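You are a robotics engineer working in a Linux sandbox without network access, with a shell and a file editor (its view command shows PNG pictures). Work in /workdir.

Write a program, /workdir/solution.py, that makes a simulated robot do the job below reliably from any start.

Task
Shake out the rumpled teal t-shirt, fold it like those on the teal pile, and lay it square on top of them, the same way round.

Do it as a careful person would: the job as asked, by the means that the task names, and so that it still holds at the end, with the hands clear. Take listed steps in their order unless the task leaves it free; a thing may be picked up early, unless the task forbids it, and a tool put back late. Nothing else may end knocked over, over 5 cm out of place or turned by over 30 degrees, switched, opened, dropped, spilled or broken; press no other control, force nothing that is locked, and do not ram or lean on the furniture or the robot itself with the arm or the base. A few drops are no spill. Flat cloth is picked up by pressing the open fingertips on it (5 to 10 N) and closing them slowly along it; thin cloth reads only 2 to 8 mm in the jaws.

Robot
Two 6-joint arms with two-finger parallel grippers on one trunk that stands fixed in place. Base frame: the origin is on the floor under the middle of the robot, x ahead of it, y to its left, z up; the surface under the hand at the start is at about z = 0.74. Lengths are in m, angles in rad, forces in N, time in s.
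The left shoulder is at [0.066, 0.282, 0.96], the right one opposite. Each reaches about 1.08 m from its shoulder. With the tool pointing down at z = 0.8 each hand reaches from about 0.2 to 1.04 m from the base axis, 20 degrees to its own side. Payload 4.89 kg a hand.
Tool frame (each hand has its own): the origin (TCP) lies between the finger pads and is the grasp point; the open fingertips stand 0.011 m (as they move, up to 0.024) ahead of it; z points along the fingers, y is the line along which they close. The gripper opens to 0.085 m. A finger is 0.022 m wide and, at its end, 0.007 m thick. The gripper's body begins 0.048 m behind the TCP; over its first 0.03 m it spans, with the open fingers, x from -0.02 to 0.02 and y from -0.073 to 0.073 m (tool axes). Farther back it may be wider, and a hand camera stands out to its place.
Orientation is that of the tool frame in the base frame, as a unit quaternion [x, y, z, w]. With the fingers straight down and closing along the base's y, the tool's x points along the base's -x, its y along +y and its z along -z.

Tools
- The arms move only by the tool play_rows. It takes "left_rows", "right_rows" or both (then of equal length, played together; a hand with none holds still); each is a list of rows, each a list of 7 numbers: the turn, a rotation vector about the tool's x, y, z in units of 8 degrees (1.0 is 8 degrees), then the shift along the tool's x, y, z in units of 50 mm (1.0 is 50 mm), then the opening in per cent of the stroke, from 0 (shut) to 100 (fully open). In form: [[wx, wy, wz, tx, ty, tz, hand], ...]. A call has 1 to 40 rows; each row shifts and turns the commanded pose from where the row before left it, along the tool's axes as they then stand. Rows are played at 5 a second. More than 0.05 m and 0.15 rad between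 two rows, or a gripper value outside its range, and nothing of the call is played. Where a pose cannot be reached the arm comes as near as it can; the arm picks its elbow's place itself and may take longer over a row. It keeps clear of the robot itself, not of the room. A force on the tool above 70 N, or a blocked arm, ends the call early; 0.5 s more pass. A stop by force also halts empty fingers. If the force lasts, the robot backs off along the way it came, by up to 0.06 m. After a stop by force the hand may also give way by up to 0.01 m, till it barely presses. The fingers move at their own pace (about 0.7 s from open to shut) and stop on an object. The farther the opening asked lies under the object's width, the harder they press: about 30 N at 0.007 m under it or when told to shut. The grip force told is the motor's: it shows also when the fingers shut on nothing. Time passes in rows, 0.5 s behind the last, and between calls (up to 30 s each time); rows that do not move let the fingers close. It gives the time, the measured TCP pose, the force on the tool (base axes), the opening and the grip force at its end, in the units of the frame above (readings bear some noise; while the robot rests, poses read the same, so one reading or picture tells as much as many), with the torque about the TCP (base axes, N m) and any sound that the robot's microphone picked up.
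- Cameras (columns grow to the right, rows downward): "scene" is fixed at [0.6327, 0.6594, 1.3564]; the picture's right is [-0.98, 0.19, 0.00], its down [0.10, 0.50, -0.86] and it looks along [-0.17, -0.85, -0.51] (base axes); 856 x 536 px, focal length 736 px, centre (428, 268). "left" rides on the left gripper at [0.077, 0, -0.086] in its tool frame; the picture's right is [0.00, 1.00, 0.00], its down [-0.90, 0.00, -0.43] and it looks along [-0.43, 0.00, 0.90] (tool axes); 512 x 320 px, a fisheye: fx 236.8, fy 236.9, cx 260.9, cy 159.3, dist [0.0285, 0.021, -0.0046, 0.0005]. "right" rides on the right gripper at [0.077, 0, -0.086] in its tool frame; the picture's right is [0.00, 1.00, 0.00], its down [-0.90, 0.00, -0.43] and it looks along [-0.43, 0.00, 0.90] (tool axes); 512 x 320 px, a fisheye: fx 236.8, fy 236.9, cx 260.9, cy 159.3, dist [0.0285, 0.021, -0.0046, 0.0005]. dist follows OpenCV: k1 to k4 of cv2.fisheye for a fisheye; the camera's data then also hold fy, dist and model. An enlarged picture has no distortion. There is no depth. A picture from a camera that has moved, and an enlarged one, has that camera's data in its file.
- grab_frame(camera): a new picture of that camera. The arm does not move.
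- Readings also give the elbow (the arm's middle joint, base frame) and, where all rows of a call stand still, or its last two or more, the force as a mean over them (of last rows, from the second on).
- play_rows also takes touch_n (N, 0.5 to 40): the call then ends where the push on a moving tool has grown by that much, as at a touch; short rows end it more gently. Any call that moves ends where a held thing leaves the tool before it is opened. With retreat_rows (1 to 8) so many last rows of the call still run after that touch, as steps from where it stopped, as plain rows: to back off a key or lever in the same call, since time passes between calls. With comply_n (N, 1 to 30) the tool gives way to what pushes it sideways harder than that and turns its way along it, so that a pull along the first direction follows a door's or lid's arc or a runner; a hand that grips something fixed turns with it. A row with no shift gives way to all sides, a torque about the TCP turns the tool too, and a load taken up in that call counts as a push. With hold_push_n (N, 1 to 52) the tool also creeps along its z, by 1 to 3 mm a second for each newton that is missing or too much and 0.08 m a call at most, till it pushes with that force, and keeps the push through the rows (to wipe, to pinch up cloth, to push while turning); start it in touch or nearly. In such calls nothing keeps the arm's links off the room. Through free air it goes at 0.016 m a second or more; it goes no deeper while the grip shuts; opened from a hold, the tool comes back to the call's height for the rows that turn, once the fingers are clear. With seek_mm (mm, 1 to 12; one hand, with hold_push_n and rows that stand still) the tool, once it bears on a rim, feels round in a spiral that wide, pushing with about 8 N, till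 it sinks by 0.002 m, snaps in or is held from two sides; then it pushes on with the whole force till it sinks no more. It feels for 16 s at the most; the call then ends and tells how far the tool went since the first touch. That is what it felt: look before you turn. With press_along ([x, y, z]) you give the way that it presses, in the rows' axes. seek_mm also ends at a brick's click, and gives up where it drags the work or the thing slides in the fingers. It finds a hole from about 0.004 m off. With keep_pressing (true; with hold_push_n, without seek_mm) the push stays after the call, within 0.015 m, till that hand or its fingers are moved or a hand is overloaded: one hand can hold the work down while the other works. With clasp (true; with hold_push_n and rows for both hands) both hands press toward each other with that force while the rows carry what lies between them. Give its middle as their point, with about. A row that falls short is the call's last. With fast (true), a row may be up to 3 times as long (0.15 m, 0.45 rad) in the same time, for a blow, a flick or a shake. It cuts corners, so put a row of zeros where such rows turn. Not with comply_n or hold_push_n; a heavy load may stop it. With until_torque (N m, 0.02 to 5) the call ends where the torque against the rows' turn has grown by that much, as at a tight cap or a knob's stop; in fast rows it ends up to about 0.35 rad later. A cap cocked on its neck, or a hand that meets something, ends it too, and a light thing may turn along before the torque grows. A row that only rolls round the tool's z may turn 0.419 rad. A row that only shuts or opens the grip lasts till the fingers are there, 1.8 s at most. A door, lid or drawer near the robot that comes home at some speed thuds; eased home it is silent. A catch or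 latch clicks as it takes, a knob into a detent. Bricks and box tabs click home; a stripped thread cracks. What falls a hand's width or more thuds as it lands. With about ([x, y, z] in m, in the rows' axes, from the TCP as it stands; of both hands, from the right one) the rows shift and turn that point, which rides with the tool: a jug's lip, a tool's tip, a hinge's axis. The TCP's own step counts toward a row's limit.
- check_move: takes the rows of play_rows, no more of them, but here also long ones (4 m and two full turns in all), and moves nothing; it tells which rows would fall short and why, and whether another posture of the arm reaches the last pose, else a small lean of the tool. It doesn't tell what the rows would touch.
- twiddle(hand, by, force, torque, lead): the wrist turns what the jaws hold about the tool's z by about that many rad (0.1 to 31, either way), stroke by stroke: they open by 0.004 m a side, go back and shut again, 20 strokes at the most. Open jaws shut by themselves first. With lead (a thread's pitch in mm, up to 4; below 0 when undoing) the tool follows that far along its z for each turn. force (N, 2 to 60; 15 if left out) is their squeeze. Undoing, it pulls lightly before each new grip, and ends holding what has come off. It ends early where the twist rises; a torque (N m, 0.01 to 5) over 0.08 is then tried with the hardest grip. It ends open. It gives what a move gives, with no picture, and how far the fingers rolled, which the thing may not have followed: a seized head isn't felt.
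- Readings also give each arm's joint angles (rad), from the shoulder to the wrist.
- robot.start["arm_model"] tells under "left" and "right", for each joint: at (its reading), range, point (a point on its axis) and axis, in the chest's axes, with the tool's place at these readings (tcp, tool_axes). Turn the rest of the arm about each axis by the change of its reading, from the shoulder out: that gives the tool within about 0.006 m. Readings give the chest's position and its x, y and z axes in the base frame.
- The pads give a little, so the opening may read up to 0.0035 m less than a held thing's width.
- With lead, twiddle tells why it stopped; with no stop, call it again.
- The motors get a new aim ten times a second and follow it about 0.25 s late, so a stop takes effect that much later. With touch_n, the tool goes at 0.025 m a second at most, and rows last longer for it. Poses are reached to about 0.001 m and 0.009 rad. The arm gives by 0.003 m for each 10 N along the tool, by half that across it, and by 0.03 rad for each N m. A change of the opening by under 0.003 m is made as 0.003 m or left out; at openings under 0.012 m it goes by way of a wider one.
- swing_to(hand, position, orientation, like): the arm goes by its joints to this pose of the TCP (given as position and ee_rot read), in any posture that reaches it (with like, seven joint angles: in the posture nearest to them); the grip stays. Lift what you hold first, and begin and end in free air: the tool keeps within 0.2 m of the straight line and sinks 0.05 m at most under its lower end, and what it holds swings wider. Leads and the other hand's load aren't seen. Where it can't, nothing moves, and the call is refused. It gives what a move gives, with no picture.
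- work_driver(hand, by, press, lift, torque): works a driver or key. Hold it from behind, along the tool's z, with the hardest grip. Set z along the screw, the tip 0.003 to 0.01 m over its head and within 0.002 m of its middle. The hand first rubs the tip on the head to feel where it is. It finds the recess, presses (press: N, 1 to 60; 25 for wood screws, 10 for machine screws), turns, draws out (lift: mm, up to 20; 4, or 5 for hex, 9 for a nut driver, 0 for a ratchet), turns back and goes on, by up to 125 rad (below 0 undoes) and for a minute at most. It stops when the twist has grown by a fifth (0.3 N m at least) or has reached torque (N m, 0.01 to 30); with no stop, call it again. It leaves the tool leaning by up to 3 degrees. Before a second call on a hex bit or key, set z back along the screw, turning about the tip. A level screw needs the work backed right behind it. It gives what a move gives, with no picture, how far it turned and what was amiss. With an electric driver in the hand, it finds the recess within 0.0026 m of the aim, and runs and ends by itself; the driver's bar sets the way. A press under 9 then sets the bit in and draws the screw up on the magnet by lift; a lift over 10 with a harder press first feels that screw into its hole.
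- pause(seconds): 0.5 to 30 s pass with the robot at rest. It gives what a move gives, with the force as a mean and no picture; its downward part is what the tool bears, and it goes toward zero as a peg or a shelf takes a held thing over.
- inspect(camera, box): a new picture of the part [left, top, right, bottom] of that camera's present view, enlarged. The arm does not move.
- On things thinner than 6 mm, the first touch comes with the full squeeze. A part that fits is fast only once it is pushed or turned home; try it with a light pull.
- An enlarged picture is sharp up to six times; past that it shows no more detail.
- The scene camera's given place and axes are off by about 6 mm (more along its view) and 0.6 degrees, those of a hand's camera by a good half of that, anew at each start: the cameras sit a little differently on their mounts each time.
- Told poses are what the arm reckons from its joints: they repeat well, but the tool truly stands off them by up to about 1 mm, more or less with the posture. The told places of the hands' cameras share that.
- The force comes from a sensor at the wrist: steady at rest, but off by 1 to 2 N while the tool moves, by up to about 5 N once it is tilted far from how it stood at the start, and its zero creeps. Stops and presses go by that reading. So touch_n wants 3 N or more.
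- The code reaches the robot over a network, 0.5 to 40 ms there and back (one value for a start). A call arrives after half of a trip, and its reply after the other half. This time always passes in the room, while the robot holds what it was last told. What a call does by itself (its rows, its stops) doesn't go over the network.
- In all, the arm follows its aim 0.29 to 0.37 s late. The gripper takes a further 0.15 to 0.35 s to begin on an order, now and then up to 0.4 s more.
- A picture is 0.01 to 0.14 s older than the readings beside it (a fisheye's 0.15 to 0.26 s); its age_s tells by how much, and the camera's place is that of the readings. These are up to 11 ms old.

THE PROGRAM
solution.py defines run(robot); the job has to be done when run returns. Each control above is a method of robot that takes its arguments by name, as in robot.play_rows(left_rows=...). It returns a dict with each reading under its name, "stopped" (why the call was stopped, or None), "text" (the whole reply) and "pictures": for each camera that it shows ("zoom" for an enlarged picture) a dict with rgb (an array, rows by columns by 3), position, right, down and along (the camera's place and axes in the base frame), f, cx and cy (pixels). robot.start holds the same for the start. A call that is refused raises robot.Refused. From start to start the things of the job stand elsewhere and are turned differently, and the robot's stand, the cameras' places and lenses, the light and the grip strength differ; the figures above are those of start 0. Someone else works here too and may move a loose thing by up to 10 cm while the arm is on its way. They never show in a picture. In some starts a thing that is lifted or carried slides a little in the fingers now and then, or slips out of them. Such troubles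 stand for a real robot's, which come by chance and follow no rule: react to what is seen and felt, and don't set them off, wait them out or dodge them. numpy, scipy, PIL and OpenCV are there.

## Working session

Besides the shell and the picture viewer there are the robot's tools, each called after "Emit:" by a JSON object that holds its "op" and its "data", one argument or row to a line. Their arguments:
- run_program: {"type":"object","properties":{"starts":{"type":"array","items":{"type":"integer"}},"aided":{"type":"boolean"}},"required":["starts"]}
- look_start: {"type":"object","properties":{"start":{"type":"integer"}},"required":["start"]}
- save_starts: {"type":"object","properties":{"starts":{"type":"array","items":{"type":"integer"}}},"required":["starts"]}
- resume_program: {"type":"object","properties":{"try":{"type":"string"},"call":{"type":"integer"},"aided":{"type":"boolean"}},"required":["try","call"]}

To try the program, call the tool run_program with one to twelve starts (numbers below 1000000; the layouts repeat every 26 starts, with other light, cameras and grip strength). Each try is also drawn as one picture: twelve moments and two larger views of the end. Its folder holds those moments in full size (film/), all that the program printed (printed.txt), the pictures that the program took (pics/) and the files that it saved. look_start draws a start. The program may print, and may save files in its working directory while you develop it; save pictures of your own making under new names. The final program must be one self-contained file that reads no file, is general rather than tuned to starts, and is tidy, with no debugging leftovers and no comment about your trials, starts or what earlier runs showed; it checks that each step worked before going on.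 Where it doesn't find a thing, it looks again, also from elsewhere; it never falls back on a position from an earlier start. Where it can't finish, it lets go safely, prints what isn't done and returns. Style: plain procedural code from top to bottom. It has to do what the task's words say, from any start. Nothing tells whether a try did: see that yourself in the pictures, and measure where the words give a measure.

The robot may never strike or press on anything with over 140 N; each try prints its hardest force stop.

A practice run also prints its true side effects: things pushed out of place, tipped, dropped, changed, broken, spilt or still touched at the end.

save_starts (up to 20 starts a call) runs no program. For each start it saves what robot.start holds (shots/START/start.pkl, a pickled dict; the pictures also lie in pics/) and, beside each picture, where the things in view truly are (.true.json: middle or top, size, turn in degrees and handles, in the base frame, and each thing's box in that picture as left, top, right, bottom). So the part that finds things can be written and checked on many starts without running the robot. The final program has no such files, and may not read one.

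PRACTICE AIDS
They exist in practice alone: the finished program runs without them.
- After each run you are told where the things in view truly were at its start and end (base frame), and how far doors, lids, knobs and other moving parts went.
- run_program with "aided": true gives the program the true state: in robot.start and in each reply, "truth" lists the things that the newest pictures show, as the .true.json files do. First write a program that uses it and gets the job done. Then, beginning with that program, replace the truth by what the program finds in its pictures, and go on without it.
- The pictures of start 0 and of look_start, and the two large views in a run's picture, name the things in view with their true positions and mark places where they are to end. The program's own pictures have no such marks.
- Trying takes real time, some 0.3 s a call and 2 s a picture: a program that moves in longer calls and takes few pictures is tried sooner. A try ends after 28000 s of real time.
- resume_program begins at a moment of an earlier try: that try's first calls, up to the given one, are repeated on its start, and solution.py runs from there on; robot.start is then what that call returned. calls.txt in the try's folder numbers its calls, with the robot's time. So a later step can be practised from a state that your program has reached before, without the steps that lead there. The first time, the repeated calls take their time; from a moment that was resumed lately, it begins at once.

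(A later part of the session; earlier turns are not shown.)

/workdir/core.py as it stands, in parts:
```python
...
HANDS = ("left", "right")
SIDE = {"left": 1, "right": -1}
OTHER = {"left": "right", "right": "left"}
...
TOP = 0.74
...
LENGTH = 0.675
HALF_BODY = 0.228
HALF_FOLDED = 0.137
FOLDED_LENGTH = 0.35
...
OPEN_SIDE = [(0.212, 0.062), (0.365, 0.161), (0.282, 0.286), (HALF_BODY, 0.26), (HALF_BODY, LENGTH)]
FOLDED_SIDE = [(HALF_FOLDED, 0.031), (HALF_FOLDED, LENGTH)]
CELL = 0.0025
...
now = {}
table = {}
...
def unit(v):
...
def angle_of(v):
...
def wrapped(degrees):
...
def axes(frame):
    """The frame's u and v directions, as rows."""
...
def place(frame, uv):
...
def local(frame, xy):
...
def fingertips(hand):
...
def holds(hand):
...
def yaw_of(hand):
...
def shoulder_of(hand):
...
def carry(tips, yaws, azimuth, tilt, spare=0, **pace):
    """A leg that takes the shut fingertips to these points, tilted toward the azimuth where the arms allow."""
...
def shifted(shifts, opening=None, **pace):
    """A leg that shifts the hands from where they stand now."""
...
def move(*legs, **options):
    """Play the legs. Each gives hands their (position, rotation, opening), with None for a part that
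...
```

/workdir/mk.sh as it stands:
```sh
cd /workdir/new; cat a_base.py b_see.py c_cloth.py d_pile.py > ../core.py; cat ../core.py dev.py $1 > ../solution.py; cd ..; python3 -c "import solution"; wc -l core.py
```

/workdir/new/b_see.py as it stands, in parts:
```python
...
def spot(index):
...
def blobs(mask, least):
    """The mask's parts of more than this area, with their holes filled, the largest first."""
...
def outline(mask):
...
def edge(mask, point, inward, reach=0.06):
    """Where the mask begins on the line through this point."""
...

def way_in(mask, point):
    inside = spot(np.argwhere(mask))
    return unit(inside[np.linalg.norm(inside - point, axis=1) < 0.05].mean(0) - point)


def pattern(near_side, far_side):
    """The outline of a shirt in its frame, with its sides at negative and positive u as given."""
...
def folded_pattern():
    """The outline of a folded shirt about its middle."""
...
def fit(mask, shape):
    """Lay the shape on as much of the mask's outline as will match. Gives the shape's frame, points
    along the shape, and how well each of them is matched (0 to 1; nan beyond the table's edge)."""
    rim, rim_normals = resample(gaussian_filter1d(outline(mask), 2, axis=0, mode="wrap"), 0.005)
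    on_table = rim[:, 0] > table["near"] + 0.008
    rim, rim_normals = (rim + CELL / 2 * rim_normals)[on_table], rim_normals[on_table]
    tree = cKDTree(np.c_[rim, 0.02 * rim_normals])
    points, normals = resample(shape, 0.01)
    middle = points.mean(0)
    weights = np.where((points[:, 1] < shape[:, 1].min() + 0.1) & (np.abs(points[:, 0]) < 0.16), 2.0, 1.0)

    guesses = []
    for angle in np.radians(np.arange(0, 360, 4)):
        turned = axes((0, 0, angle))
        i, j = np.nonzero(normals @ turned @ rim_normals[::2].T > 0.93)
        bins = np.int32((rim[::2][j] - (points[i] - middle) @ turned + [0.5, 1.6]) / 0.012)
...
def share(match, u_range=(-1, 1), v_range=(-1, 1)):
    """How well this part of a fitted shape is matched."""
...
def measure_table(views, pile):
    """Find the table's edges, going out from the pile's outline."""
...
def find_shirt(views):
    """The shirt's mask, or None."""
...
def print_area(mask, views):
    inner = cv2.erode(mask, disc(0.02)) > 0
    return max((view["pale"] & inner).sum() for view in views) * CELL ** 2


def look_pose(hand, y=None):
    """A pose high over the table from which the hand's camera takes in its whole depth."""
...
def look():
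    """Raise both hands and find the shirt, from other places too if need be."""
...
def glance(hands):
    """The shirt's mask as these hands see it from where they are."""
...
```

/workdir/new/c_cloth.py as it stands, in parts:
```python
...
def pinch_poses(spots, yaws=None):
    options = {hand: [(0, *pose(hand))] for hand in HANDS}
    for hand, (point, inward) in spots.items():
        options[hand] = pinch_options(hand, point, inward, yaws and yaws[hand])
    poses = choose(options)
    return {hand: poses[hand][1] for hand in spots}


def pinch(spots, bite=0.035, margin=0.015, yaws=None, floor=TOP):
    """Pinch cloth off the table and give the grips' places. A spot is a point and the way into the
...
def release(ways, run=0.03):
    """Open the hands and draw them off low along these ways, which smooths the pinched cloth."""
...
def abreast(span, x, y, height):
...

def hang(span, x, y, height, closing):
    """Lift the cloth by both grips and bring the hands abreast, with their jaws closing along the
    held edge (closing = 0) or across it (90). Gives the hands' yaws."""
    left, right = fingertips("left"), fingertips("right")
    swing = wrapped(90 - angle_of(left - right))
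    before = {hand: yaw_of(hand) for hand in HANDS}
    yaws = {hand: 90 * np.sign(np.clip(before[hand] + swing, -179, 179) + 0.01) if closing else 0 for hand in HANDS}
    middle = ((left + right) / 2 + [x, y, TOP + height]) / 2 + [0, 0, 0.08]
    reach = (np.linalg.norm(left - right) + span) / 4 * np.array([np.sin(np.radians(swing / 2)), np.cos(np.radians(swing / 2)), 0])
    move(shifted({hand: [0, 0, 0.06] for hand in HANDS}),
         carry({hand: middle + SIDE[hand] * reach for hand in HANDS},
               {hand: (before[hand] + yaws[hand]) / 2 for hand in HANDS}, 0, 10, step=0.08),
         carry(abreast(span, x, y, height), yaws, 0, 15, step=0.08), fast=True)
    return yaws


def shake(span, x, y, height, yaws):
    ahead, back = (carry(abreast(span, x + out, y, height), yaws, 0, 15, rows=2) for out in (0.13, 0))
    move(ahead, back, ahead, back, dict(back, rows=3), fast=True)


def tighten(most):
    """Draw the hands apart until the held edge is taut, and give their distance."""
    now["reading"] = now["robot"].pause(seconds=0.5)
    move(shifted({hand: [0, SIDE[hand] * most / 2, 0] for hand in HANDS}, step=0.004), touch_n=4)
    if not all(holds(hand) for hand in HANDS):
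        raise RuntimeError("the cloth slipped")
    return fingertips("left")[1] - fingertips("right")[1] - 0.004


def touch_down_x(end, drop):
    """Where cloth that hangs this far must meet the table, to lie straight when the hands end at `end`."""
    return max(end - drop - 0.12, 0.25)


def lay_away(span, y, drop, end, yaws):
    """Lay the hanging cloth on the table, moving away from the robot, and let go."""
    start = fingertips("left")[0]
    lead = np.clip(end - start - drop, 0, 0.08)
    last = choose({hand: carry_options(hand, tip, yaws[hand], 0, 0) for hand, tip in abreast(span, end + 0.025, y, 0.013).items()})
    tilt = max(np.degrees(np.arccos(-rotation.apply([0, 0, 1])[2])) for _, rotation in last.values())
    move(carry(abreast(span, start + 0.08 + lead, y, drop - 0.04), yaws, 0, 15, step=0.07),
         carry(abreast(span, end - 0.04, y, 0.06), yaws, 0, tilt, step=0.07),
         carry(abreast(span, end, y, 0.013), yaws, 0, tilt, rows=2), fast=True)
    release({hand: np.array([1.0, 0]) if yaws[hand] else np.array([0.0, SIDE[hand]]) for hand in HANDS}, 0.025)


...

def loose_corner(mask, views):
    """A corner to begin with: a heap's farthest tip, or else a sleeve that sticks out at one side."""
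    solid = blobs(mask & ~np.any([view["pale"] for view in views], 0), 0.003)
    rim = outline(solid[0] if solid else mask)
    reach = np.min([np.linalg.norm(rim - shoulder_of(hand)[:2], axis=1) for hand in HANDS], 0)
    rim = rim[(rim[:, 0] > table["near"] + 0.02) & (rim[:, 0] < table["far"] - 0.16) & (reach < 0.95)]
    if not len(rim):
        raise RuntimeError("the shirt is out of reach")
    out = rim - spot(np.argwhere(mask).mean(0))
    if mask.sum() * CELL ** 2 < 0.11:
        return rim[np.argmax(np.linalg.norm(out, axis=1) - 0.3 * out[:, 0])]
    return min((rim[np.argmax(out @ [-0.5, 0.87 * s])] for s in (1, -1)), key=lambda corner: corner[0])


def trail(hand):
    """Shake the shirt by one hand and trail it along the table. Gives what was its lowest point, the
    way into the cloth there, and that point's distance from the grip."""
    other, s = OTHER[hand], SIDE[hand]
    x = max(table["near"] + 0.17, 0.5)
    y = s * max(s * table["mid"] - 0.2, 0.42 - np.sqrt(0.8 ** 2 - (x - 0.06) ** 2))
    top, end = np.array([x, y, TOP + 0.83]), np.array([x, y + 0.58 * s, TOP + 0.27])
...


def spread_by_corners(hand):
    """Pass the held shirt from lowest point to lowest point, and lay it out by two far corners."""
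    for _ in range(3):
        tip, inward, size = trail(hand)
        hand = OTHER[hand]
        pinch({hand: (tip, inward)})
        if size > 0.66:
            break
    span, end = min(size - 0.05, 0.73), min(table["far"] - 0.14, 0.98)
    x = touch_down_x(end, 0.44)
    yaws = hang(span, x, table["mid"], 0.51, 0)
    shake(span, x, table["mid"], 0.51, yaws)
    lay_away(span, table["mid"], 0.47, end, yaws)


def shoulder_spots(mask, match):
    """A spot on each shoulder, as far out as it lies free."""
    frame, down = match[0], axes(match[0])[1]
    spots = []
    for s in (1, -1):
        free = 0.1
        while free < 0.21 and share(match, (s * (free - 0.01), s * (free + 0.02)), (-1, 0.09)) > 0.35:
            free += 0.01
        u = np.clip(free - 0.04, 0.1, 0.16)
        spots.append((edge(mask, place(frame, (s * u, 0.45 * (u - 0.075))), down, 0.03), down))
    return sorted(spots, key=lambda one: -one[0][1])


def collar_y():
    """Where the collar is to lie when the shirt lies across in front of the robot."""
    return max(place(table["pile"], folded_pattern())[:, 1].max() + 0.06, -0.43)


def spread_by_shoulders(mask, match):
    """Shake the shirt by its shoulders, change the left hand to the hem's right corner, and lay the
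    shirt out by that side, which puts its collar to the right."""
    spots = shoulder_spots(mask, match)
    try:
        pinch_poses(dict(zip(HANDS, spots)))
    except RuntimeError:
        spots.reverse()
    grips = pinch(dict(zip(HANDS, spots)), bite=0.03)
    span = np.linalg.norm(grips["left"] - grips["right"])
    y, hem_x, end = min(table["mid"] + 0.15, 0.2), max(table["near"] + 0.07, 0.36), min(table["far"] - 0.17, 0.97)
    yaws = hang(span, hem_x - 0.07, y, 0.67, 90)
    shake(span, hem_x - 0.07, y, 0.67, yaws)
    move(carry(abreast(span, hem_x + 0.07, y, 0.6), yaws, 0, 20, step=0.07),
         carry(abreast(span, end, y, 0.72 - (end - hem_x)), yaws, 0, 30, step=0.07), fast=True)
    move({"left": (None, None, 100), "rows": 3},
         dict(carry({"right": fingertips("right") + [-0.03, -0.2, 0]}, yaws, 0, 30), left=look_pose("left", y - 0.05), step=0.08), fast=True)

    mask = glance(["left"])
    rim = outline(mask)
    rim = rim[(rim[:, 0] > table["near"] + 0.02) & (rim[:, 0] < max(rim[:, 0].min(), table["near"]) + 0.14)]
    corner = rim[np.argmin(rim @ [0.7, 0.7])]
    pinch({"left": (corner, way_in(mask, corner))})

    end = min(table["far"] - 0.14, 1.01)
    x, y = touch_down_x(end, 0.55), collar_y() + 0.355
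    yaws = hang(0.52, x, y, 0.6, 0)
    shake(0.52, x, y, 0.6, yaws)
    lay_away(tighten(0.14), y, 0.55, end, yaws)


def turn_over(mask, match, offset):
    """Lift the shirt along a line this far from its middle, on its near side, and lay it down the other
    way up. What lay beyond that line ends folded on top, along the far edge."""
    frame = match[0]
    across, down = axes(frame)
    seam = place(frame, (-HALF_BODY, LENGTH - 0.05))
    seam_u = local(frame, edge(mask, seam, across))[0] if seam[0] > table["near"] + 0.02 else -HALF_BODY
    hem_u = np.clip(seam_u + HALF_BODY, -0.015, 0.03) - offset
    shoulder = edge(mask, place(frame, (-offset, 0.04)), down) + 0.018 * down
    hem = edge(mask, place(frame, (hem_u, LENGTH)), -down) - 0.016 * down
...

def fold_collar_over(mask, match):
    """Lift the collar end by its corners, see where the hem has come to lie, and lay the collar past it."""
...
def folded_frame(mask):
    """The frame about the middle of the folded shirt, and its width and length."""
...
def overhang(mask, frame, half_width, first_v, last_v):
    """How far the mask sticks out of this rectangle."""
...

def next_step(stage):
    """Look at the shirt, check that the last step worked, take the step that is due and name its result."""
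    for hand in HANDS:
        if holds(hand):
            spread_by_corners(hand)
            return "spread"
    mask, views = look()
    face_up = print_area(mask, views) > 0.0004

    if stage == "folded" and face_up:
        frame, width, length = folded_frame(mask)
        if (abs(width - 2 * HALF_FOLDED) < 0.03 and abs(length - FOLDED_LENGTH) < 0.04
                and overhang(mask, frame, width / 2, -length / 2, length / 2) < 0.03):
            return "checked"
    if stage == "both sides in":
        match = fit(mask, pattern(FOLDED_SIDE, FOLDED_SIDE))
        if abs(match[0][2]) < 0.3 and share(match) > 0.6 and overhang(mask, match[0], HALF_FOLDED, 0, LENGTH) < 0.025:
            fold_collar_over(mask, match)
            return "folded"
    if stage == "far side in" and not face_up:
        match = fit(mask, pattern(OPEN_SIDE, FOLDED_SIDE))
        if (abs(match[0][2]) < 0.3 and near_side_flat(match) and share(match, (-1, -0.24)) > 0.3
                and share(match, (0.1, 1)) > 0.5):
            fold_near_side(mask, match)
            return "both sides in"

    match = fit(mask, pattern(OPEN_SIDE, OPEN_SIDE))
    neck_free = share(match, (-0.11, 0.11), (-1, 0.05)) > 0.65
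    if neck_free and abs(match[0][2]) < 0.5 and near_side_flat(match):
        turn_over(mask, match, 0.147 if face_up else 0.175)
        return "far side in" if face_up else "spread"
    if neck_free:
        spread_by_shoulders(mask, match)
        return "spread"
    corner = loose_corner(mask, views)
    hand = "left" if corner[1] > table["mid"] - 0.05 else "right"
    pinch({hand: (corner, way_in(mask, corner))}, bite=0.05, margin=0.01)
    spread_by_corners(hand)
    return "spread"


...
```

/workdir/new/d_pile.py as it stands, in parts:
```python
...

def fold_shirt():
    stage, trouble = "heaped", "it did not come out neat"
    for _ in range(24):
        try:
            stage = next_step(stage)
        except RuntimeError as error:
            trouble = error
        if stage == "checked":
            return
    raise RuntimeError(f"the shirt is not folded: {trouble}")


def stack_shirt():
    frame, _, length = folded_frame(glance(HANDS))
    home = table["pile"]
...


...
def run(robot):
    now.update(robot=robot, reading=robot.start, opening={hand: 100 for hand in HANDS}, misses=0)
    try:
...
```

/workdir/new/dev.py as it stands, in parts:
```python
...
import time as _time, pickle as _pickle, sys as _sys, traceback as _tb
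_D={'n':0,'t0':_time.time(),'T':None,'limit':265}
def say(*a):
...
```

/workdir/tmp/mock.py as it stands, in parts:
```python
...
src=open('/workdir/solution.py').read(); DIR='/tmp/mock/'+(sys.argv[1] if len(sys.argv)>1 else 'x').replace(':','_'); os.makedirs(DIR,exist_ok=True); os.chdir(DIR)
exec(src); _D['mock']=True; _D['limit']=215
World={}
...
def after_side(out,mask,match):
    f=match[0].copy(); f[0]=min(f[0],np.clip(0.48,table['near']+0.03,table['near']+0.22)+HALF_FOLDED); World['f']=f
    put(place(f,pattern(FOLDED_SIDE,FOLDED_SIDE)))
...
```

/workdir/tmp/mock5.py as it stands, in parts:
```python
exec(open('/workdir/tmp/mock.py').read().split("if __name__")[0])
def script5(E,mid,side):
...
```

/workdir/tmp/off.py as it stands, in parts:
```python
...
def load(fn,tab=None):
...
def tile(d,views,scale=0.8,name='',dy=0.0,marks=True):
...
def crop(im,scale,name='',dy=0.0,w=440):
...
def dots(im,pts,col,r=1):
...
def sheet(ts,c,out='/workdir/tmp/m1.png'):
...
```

View /workdir/tmp/m2.png

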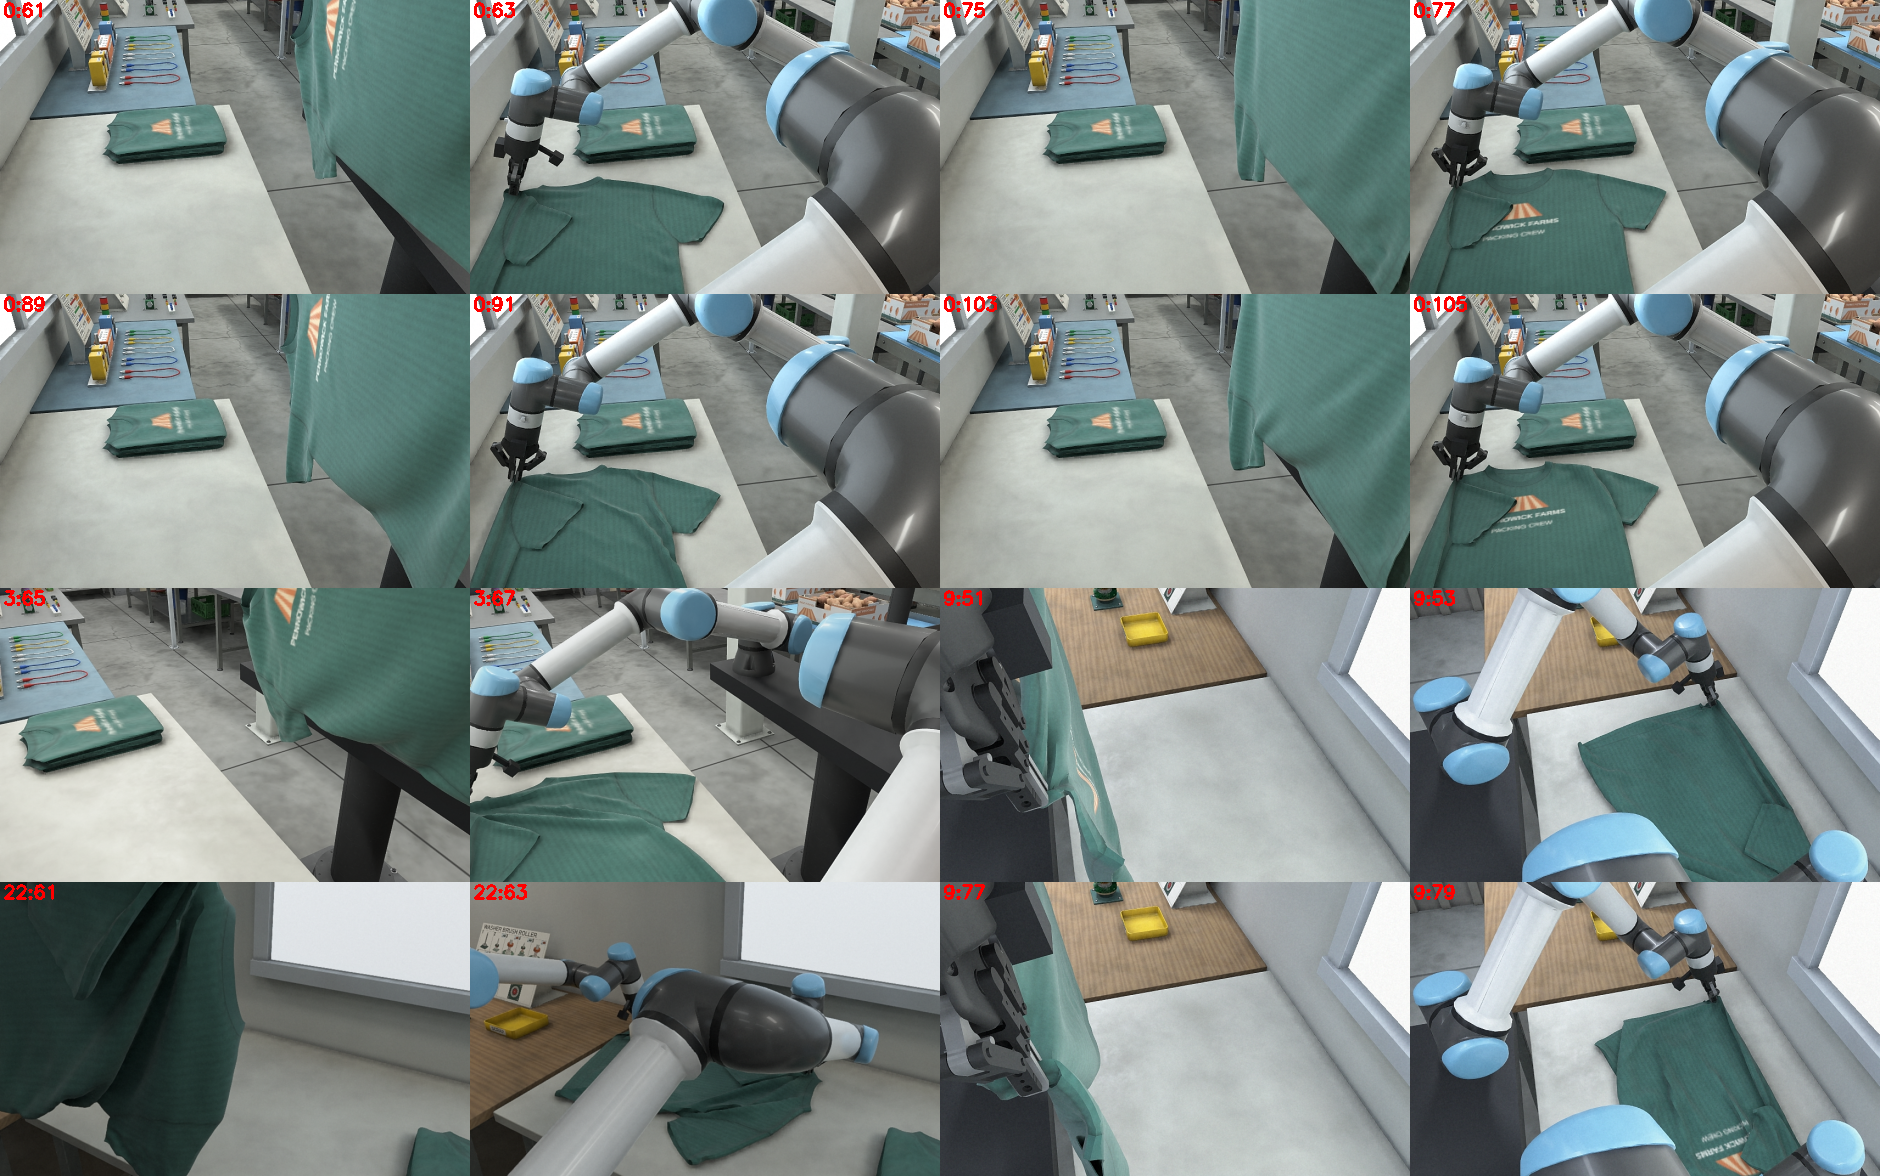

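```bash
cd /workdir && python3 - <<'EOF'
p='new/c_cloth.py'; s=open(p).read()
def rep(a,b,new):
    global s
    i=s.index(a); j=s.index(b,i) if b else len(s)
    s=s[:i]+new+s[j:]
rep('def hang(','def shake(','''def swing_of(left, right):
    """The turn that brings these two points abreast."""
    return wrapped(90 - angle_of(left - right))


def hang(span, x, y, height, yaws):
    """Lift the cloth by both grips and bring the hands abreast."""
    left, right = fingertips("left"), fingertips("right")
    half = np.radians(swing_of(left, right) / 2)
    middle = ((left + right) / 2 + [x, y, TOP + height]) / 2 + [0, 0, 0.08]
    out = (np.linalg.norm(left - right) + span) / 4 * np.array([np.sin(half), np.cos(half), 0])
    move(shifted({hand: [0, 0, 0.06] for hand in HANDS}),
         carry({hand: middle + SIDE[hand] * out for hand in HANDS},
               {hand: (yaw_of(hand) + yaws[hand]) / 2 for hand in HANDS}, 0, 10, step=0.08),
         carry(abreast(span, x, y, height), yaws, 0, 15, step=0.08), fast=True)


''')
rep('def tighten(','def touch_down_x(','''def tighten(most):
    """Draw the hands apart until the held edge is taut, and give its length when hardly stretched."""
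    move(shifted({hand: [0, SIDE[hand] * most / 2, 0] for hand in HANDS}, step=0.005), touch_n=4)
    if not all(holds(hand) for hand in HANDS):
        raise RuntimeError("the cloth slipped")
    return fingertips("left")[1] - fingertips("right")[1] - 0.022 * bool(now["reading"]["stopped"])


''')
rep('def loose_corner(','def trail(','''def loose_corner(mask, views):
    """A corner to begin with: a heap's farthest tip, or else one that points toward the robot."""
    plain = blobs(mask & ~np.any([view["pale"] for view in views], 0), 0.003)
    rim = outline(plain[0] if plain else mask)
    reach = np.min([np.linalg.norm(rim - shoulder_of(hand)[:2], axis=1) for hand in HANDS], 0)
    rim = rim[(rim[:, 0] > table["near"] + 0.02) & (rim[:, 0] < table["far"] - 0.16) & (reach < 0.95)]
    if not len(rim):
        raise RuntimeError("the shirt is out of reach")
    out = rim - spot(np.argwhere(mask).mean(0))
    now["corners"] += 1
    if area(mask) < 0.09:
        return rim[np.argmax(np.linalg.norm(out, axis=1) - 0.3 * out[:, 0])]
    return rim[np.argmax(out @ [-1, (0.6, -0.1, -0.7)[now["corners"] % 3]])]


''')
rep('def spread_by_corners(','def collar_y(','''def spread_by_corners(hand):
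    """Pass the held shirt from lowest point to lowest point, and lay it out by two far corners."""
    yaws = {"left": 0, "right": 0}
    for _ in range(3):
        tip, inward, size = trail(hand)
        hand = OTHER[hand]
        pinch({hand: (tip, inward)}, yaws=yaws)
        if size > 0.65:
            break
    end = min(table["far"] - 0.14, 0.98)
    x = touch_down_x(end, 0.44)
    hang(min(size - 0.06, 0.64), x, table["mid"], 0.51, yaws)
    span = tighten(0.17)
    shake(span, x, table["mid"], 0.51, yaws)
    lay_away(span, table["mid"], 0.47, end, yaws)


def shoulder_spot(mask, frame, u):
    """The spot on the shirt's top edge this far from its middle."""
    down = axes(frame)[1]
    return edge(mask, place(frame, (u, 0.45 * (abs(u) - 0.075))), down, 0.04), down


def free_shoulder(match, side):
    """How far out the shoulder on this side lies free."""
    free = 0.09
    while free < 0.21 and share(match, (side * (free - 0.01), side * (free + 0.02)), (-1, 0.09)) > 0.35:
        free += 0.01
    return free


''')
rep('def spread_by_shoulders(','def fold_collar_over(','''def spread_by_shoulders(mask, match):
    """Shake the shirt by its shoulders, change the left hand to the hem's right corner, and lay the
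    shirt out by that side, which puts its collar to the right."""
    spots = [shoulder_spot(mask, match[0], s * np.clip(free_shoulder(match, s) - 0.035, 0.095, 0.175)) for s in (1, -1)]
    spots = dict(zip(HANDS, sorted(spots, key=lambda one: one[0] @ [-0.5, -1])))
    swing = swing_of(spots["left"][0], spots["right"][0])
    grips = pinch(spots, bite=0.03, yaws={"left": 0, "right": 90 - swing})
    span = np.linalg.norm(grips["left"] - grips["right"])
    yaws = {"left": np.copysign(90, yaw_of("left") + swing), "right": 90}
    y, hem_x, end = min(table["mid"] + 0.15, 0.2), max(table["near"] + 0.07, 0.36), min(table["far"] - 0.17, 0.97)
    hang(span, hem_x - 0.07, y, 0.67, yaws)
    shake(span, hem_x - 0.07, y, 0.67, yaws)
    move(carry(abreast(span, hem_x + 0.07, y, 0.6), yaws, 0, 20, step=0.07),
         carry(abreast(span, end, y, 0.72 - (end - hem_x)), yaws, 0, 30, step=0.07), fast=True)
    aside = carry({"right": fingertips("right") + [-0.03, -0.2, 0]}, yaws, 0, 30, step=0.08)
    move({"left": (None, None, 100), "rows": 3}, dict(aside, left=look_pose("left", y - 0.05)), fast=True)

    rim = outline(glance(["left"]))
    rim = rim[(rim[:, 0] > table["near"] + 0.015) & (rim[:, 0] < max(rim[:, 0].min(), table["near"]) + 0.14)]
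    hem = along_rim(rim, rim[np.argmin(rim @ [0.7, 0.7])], 0.04, [0, 1])
    pinch({"left": (hem, unit(fingertips("right")[:2] - hem))}, yaws={"left": 70})

    end, yaws = min(table["far"] - 0.14, 1.01), {"left": 0, "right": 0}
    x, y = touch_down_x(end, 0.55), collar_y() + 0.355
    hang(0.53, x, y, 0.6, yaws)
    span = tighten(0.13)
    shake(span, x, y, 0.6, yaws)
    lay_away(span, y, 0.55, end, yaws)


def hem_corner(mask, frame):
    """The hem's corner on the near side of a shirt that lies across, or None if it is not free."""
    rim = outline(mask)
    corner = rim[np.argmax(local(frame, rim) @ [-1, 1])]
    u, v = local(frame, corner)
    hem, seam = (unit(along_rim(rim, corner, 0.08, way) - corner) for way in axes(frame) * [[1], [-1]])
    return corner if abs(u + HALF_BODY) < 0.1 and abs(v - LENGTH) < 0.07 and abs(hem @ seam) < 0.5 else None


def turn_over(mask, frame, offset):
    """Lift the shirt along a line this far from its middle, on its near side, and lay it down the other
    way up. What lay beyond that line ends folded on top, along the far edge."""
    across, down = axes(frame)
    corner, rim = hem_corner(mask, frame), outline(mask)
    along_hem = unit(along_rim(rim, corner, 0.14, across) - along_rim(rim, corner, 0.02, across))
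    hem = along_rim(rim, corner, HALF_BODY - offset - 0.002, across) + 0.016 * along_hem[::-1] * [1, -1]
    shoulder = shoulder_spot(mask, frame, -offset)[0] + 0.018 * down
    yaws = {"left": -90, "right": 90}
    pinch({"left": (hem, along_hem), "right": (shoulder, across)}, 0.02, 0.02, yaws)
    span = LENGTH - 0.016 - local(frame, shoulder)[1]
    drop, end = offset + 0.365, min(table["far"] - 0.14, 0.83 + offset)
    y = collar_y() + 0.055 + span / 2
    hang(span, touch_down_x(end, drop), y, drop + 0.04, yaws)
    move({hand: (None, None, 0) for hand in HANDS}, {"rows": 4})
    lay_away(span + 0.004, y, drop, end, yaws)


# ---------------------------------------------------------------- folding

def fold_near_side(mask, frame):
    """Draw the shirt toward the robot by its near cuff and hem corner, and fold that side in."""
    across, down = axes(frame)
    rim = outline(mask)
    tip = rim[np.argmin(local(frame, rim) @ [1, 0.3])]
    if tip[0] > table["near"] + 0.01:
        cuff, cuff_u = along_rim(rim, tip, 0.04, -down), -0.33
    else:
        cuff_u = max(-0.33, (table["near"] + 0.035 - place(frame, (0, 0.14))[0]) / across[0])
        cuff = edge(mask, place(frame, (cuff_u, 0.65 * -cuff_u - 0.075)), down)
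    seam = along_rim(rim, hem_corner(mask, frame), 0.016, -down)
    grips = pinch({"right": (cuff, down), "left": (seam, across)}, bite=0.024, yaws={"right": 0, "left": 90})
    arms = {"right": -HALF_FOLDED - cuff_u - (grips["right"] - cuff) @ across,
            "left": HALF_BODY - HALF_FOLDED - (grips["left"] - seam) @ across}
    yaws = {hand: yaw_of(hand) for hand in HANDS}
    crease_x = min(np.clip(0.48, table["near"] + 0.03, table["near"] + 0.22), place(frame, (-HALF_FOLDED, 0))[0] - 0.04)
    shortfall = {"right": 0.035, "left": 0.005}

    def over(part, **pace):
        tips = {}
        for hand, arm in arms.items():
            height = 0.012 + 0.006 * part + 0.85 * arm * (1 - abs(2 * part - 1))
            tips[hand] = np.array([crease_x - arm + part * (2 * arm - shortfall[hand]), grips[hand][1], TOP + height])
        return carry(tips, yaws, 180, 50 * part, np.array([0.04, 0, 0.07]) * part, **pace)

    move(shifted({hand: [0, 0, 0.008] for hand in HANDS}), over(0, step=0.03),
         *[over(part, rows=3) for part in (0.25, 0.5, 0.75, 1)])
    release({hand: across for hand in HANDS})


''')
rep('def next_step(',None,'''def next_step(stage):
    """Look at the shirt, check that the last step worked, take the step that is due and name its result."""
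    for hand in HANDS:
        if holds(hand):
            spread_by_corners(hand)
            return "spread"
    mask, views = look()
    face_up = print_area(mask, views) > 0.0004

    if stage == "folded" and face_up:
        frame, width, length = folded_frame(mask)
        if (abs(width - 2 * HALF_FOLDED) < 0.04 and abs(length - FOLDED_LENGTH) < 0.05
                and overhang(mask, frame, width / 2, -length / 2, length / 2) < 0.045):
            return "checked"
    if stage == "both sides in":
        match = fit(mask, pattern(FOLDED_SIDE, FOLDED_SIDE))
        if abs(match[0][2]) < 0.3 and share(match) > 0.4 and overhang(mask, match[0], HALF_FOLDED, 0, LENGTH) < 0.045:
            fold_collar_over(mask, match)
            return "folded"
    if stage == "far side in" and not face_up:
        match = fit(mask, pattern(OPEN_SIDE, FOLDED_SIDE))
        if lies_across(mask, match) and share(match, (0.1, 1)) > 0.4:
            fold_near_side(mask, match[0])
            return "both sides in"

    match = fit(mask, pattern(OPEN_SIDE, OPEN_SIDE))
    if stage != "stuck" and lies_across(mask, match):
        turn_over(mask, match[0], 0.147 if face_up else 0.175)
        return "far side in" if face_up else "spread"
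    if stage != "stuck" and neck_free(mask, match) and min(free_shoulder(match, s) for s in (1, -1)) > 0.095:
        spread_by_shoulders(mask, match)
        return "spread"
    corner = loose_corner(mask, views)
    hand = "left" if corner[1] > table["mid"] - 0.05 else "right"
    pinch({hand: (corner, way_in(mask, corner))}, bite=0.05, margin=0.01)
    spread_by_corners(hand)
    return "spread"


def neck_free(mask, match):
    return area(mask) > 0.13 and share(match) > 0.25 and share(match, (-0.11, 0.11), (-1, 0.05)) > 0.6


def lies_across(mask, match):
    """Whether the collar lies to the right, with the near shoulder and the near hem corner free."""
    return (area(mask) > 0.18 and abs(match[0][2]) < 0.35 and share(match, (-0.11, 0.05), (-1, 0.05)) > 0.5
            and free_shoulder(match, -1) > 0.17 and hem_corner(mask, match[0]) is not None)

''')
s=s.replace("    return {hand: poses[hand][1] for hand in spots}","    return {hand: poses[hand][1] for hand in spots}")
s=s.replace("    start = fingertips(\"left\")[0]\n","    if not all(holds(hand) for hand in HANDS):\n        raise RuntimeError(\"the cloth slipped\")\n    start = fingertips(\"left\")[0]\n")
open(p,'w').write(s)

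p='new/b_see.py'; s=open(p).read()
s=s.replace('def way_in(','''def area(mask):
    return mask.sum() * CELL ** 2


def along_rim(rim, corner, distance, way):
    """The point of the rim that lies this far from the corner, on the side this way."""
    out = rim - corner
    return rim[np.argmax(out @ way - 5 * np.abs(np.linalg.norm(out, axis=1) - distance))]


def way_in(''')
s=s.replace('max((view["pale"] & inner).sum() for view in views) * CELL ** 2','max(area(view["pale"] & inner) for view in views)')
open(p,'w').write(s)
p='new/d_pile.py'; s=open(p).read()
rep('def fold_shirt(','def stack_shirt(','''def fold_shirt():
    stage, trouble, failures = "heaped", "it did not come out neat", 0
    for _ in range(30):
        try:
            stage, failures = next_step(stage), 0
        except RuntimeError as error:
            trouble, failures = error, failures + 1
            stage = "stuck" if failures >= 3 else stage
        if stage == "checked":
            return
    raise RuntimeError(f"the shirt is not folded: {trouble}")


''')
s=s.replace("misses=0)","misses=0, corners=0)")
open(p,'w').write(s)
EOF
sh mk.sh
cat > tmp/t10.py <<'EOF'
exec(open('/workdir/tmp/off.py').read())
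for run in sys.argv[1:]:
  for rd in sorted(glob.glob(f'runs/{run}_start*')):
    last=None; fs=sorted(glob.glob(rd+'/*_look.pkl')); tab=None
    if int(run)<19:
        d,vs=load(fs[0],dict(near=0.1,far=0.9,mid=0)); parts=blobs(vs[0]["teal"]|vs[1]["teal"],0.03)
        measure_table(vs,outline(max(parts,key=lambda p:share(fit(p,folded_pattern()))))); tab=dict(table); tab['pile']=np.r_[tab['near']+0.245,tab['mid']-0.56,np.pi/2]
    for fn in fs[1:]:
        d=pickle.load(open(fn,'rb'))
        if len(d['pics'])<2: continue
        k=np.array(d['T']['own_corners'])
        if last is not None and np.abs(k-last).max()<0.005: continue
        last=k; d,vs=load(fn,tab); m=find_shirt(vs); mt=fit(m,pattern(OPEN_SIDE,OPEN_SIDE))
        err=np.linalg.norm(place(mt[0],(0,0.02))-k[0,:2]*0-np.array(d['T']['neck'][:2]))
        act='TURN' if lies_across(m,mt) else 'SHOULD' if neck_free(m,mt) and min(free_shoulder(mt,s) for s in (1,-1))>0.095 else 'corner'
        print(fn[5:-9],'A%.3f'%area(m),'open',d['T']['lies_open'],'ang %.2f all %.2f neck %.2f'%(mt[0][2],share(mt),share(mt,(-.11,.11),(-1,.05))),[round(free_shoulder(mt,s),2) for s in (-1,1)],'neckerr %.3f'%err,act,'print %.4f'%print_area(m,vs))
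EOF
python3 tmp/t10.py 019 > tmp/o1.txt & python3 tmp/t10.py 008 009 > tmp/o2.txt; wait; cat tmp/o1.txt tmp/o2.txt
```

```text
1052 core.py
019_start0/008 A0.041 open 0.13 ang 0.48 all 0.15 neck 0.48 [0.09, 0.21] neckerr 0.150 corner print 0.0000
019_start0/033 A0.225 open 0.68 ang -2.28 all 0.49 neck 0.83 [0.21, 0.21] neckerr 0.016 SHOULD print 0.0000
019_start0/054 A0.273 open 0.81 ang 0.00 all 0.53 neck 0.80 [0.21, 0.16] neckerr 0.017 TURN print 0.0000
019_start0/067 A0.278 open 0.83 ang 0.01 all 0.55 neck 0.89 [0.21, 0.18] neckerr 0.028 TURN print 0.0071
019_start0/080 A0.268 open 0.79 ang 0.02 all 0.47 neck 0.84 [0.21, 0.16] neckerr 0.012 TURN print 0.0000
019_start0/093 A0.269 open 0.8 ang -0.02 all 0.37 neck 0.86 [0.21, 0.18] neckerr 0.038 TURN print 0.0078
019_start0/114 A0.204 open 0.61 ang 0.32 all 0.28 neck 0.00 [0.09, 0.09] neckerr 0.138 corner print 0.0004
019_start0/131 A0.203 open 0.61 ang -0.77 all 0.38 neck 0.68 [0.21, 0.21] neckerr 0.014 SHOULD print 0.0087
019_start13/008 A0.041 open 0.13 ang 0.83 all 0.18 neck 0.49 [0.09, 0.21] neckerr 0.151 corner print 0.0000
019_start13/025 A0.176 open 0.52 ang -2.51 all 0.27 neck 0.53 [0.09, 0.21] neckerr 0.010 corner print 0.0000
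019_start13/042 A0.139 open 0.43 ang -2.74 all 0.16 neck 0.79 [0.1, 0.16] neckerr 0.084 corner print 0.0000
019_start17/008 A0.040 open 0.13 ang 2.89 all 0.13 neck 0.80 [0.12, 0.11] neckerr 0.071 corner print 0.0000
019_start22/008 A0.040 open 0.13 ang 0.47 all 0.15 neck 0.49 [0.09, 0.21] neckerr 0.147 corner print 0.0000
019_start22/033 A0.220 open 0.65 ang -2.37 all 0.46 neck 0.81 [0.21, 0.21] neckerr 0.012 SHOULD print 0.0000
019_start22/054 A0.264 open 0.79 ang 0.09 all 0.29 neck 0.73 [0.21, 0.09] neckerr 0.016 corner print 0.0000
019_start3/008 A0.040 open 0.13 ang 3.04 all 0.11 neck 0.72 [0.13, 0.09] neckerr 0.074 corner print 0.0000
019_start3/041 A0.200 open 0.6 ang -2.46 all 0.38 neck 0.86 [0.14, 0.21] neckerr 0.009 SHOULD print 0.0000
019_start3/062 A0.274 open 0.83 ang 0.04 all 0.36 neck 0.79 [0.21, 0.15] neckerr 0.028 TURN print 0.0000
019_start3/083 A0.217 open 0.65 ang 0.48 all 0.28 neck 0.04 [0.09, 0.09] neckerr 0.024 corner print 0.0000
019_start3/100 A0.194 open 0.58 ang -0.92 all 0.34 neck 0.73 [0.21, 0.21] neckerr 0.014 SHOULD print 0.0017
019_start3/121 A0.213 open 0.65 ang -0.81 all 0.23 neck 0.21 [0.21, 0.09] neckerr 0.265 corner print 0.0053
019_start3/138 A0.242 open 0.72 ang -0.81 all 0.53 neck 0.77 [0.21, 0.21] neckerr 0.022 SHOULD print 0.0103
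019_start9/008 A0.040 open 0.13 ang 0.63 all 0.18 neck 0.48 [0.09, 0.21] neckerr 0.144 corner print 0.0000
019_start9/025 A0.198 open 0.59 ang -2.47 all 0.31 neck 0.85 [0.15, 0.21] neckerr 0.016 SHOULD print 0.0000
019_start9/046 A0.284 open 0.84 ang 0.09 all 0.45 neck 0.74 [0.21, 0.17] neckerr 0.017 TURN print 0.0000
019_start9/067 A0.243 open 0.72 ang 0.06 all 0.36 neck 0.42 [0.2, 0.12] neckerr 0.021 corner print 0.0065
019_start9/084 A0.196 open 0.6 ang -0.75 all 0.43 neck 0.84 [0.21, 0.21] neckerr 0.013 SHOULD print 0.0000
019_start9/105 A0.218 open 0.65 ang 0.46 all 0.25 neck 0.19 [0.21, 0.09] neckerr 0.017 corner print 0.0000
019_start9/122 A0.189 open 0.56 ang -0.57 all 0.28 neck 0.91 [0.21, 0.21] neckerr 0.002 SHOULD print 0.0000
008_start0/024 A0.192 open 0.58 ang -2.40 all 0.43 neck 0.91 [0.21, 0.21] neckerr 0.014 SHOULD print 0.0000
008_start0/035 A0.222 open 0.67 ang -3.06 all 0.53 neck 0.96 [0.21, 0.21] neckerr 0.011 SHOULD print 0.0000
008_start13/022 A0.192 open 0.55 ang 2.52 all 0.30 neck 0.00 [0.09, 0.09] neckerr 0.321 corner print 0.0000
008_start17/016 A0.187 open 0.55 ang -2.34 all 0.28 neck 0.34 [0.21, 0.21] neckerr 0.079 corner print 0.0000Traceback (most recent call last):
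  File "/workdir/tmp/t10.py", line 13, in <module>
    last=k; d,vs=load(fn,tab); m=find_shirt(vs); mt=fit(m,pattern(OPEN_SIDE,OPEN_SIDE))
                                                    ~~~^^^^^^^^^^^^^^^^^^^^^^^^^^^^^^^^
  File "<string>", line 392, in fit
IndexError: index 0 is out of bounds for axis 0 with size 0
```

```bash
cd /workdir && python3 - <<'EOF'
p='new/b_see.py'; s=open(p).read()
s=s.replace('''    on_table = rim[:, 0] > table["near"] + 0.008
''','''    on_table = rim[:, 0] > table["near"] + 0.008
    if on_table.sum() < 30:
        raise RuntimeError("too little of the cloth is on the table")
''')
open(p,'w').write(s)
EOF
sh mk.sh; cat > tmp/t11.py <<'EOF'
exec(open('/workdir/tmp/off.py').read())
ts=[]
for a in ('22:54','0:54','0:67','0:80','0:93','3:62','9:46','9:67'):
    st,n=a.split(':'); d,vs=load(f'runs/019_start{st}/{int(n):03d}_look.pkl'); m=find_shirt(vs); mt=fit(m,pattern(OPEN_SIDE,OPEN_SIDE)); frame=mt[0]
    im=tile(d,vs,marks=False); dots(im,place(frame,mt[1]),(255,255,0),0)
    rim=outline(m); corner = rim[np.argmax(local(frame, rim) @ [-1, 1])]
    hem, seam = (unit(along_rim(rim, corner, 0.08, way) - corner) for way in axes(frame) * [[1], [-1]])
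    print(a,local(frame,corner),hem@seam)
    across,down=axes(frame); offset=0.175
    along_hem = unit(along_rim(rim, corner, 0.14, across) - along_rim(rim, corner, 0.02, across))
    hem = along_rim(rim, corner, HALF_BODY - offset - 0.002, across) + 0.016 * along_hem[::-1] * [1, -1]
    shoulder = shoulder_spot(m, frame, -offset)[0] + 0.018 * down
    tip = rim[np.argmin(local(frame, rim) @ [1, 0.3])]
    dots(im,[hem,shoulder],(255,0,0),2); dots(im,[along_rim(rim, tip, 0.04, -down),along_rim(rim, corner, 0.016, -down)],(0,0,255),2)
    ts.append(crop(im,1.05,a))
sheet(ts,4)
EOF
python3 tmp/t11.py
```

```text
1054 core.py
22:54 [-0.29758071  0.59655768] -0.22360312250965567
0:54 [-0.22599446  0.65510733] -0.1240347345861197
0:67 [-0.21247327  0.65716851] -0.2757325733420135
0:80 [-0.22957494  0.65767923] -0.1543768802697728
0:93 [-0.22211229  0.65433083] -0.09334070869073074
3:62 [-0.26709459  0.61887285] -0.21951219511646716
9:46 [-0.26006966  0.63268366] -0.21682931833002247
9:67 [-0.23860546  0.61461245] -0.22571577621916164
```

View /workdir/tmp/m1.png

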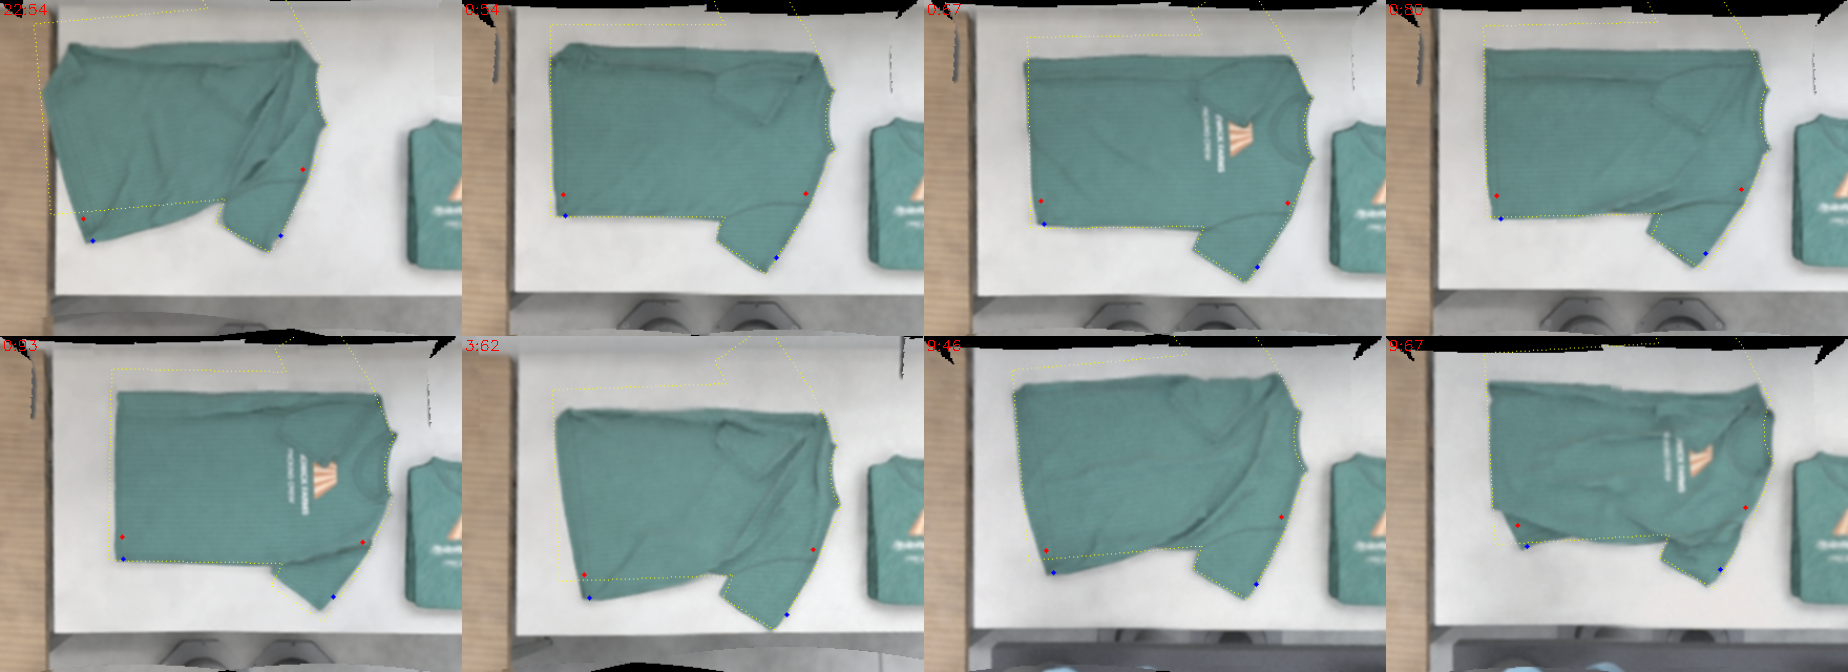

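```bash
cd /workdir && python3 - <<'EOF'
p='new/c_cloth.py'; s=open(p).read()
s=s.replace("abs(u + HALF_BODY) < 0.1 and abs(v - LENGTH) < 0.07","abs(u + HALF_BODY) < 0.12 and abs(v - LENGTH) < 0.12")
s=s.replace("span = LENGTH - 0.016 - local","span = LENGTH - 0.022 - local")
s=s.replace('''    shortfall = {"right": 0.035, "left": 0.005}
''','''    ys = {"right": place(frame, (cuff_u, 0.65 * -cuff_u - 0.052))[1], "left": grips["left"][1]}
    shortfall = {"right": 0.035, "left": 0.005}
''').replace("shortfall[hand]), grips[hand][1], TOP","shortfall[hand]), ys[hand], TOP")
open(p,'w').write(s)
p='new/dev.py'; s=open(p).read()
s=s.replace("'limit':265","'limit':250")
open(p,'w').write(s)
p='tmp/mock.py'; s=open(p).read()
s=s.replace("f=match[0].copy()","f=match.copy()").replace("_D['limit']=215","_D['limit']=235")
open(p,'w').write(s)
EOF
sh mk.sh; (python3 tmp/mock.py 0:3 > tmp/o1.txt & python3 tmp/mock.py 3:6 > tmp/o2.txt; wait); cat tmp/o1.txt tmp/o2.txt | cut -c1-250
```

```text
1055 core.py
0.44 0.12 -1 t 194 calls 137 spread_by_c spread_by_s turn_over turn_over fold_near_s fold_collar bring_pile draw_onto_p return_pile
     2 ('release<fold_collar_over72', 'r', 'far', [0.73, 0.37, 0.87], 0.824, 0.99)
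0.44 -0.17 1 t 186 calls 128 spread_by_c spread_by_s turn_over fold_near_s fold_collar bring_pile draw_onto_p return_pile
0.54 0.03 1 t 181 calls 128 spread_by_c spread_by_s turn_over fold_near_s fold_collar bring_pile draw_onto_p return_pile
0.49 0.19 -1 t 193 calls 137 spread_by_c spread_by_s turn_over turn_over fold_near_s fold_collar bring_pile draw_onto_p return_pile
0.29 -0.02 1 t 182 calls 128 spread_by_c spread_by_s turn_over fold_near_s fold_collar bring_pile draw_onto_p return_pile
0.19 0.17 -1 t 191 calls 137 spread_by_c spread_by_s turn_over turn_over fold_near_s fold_collar bring_pile draw_onto_p return_pile
     1 ('release<fold_collar_over72', 'r', 'far', [0.66, 0.43, 0.87], 0.822, 0.99)
```

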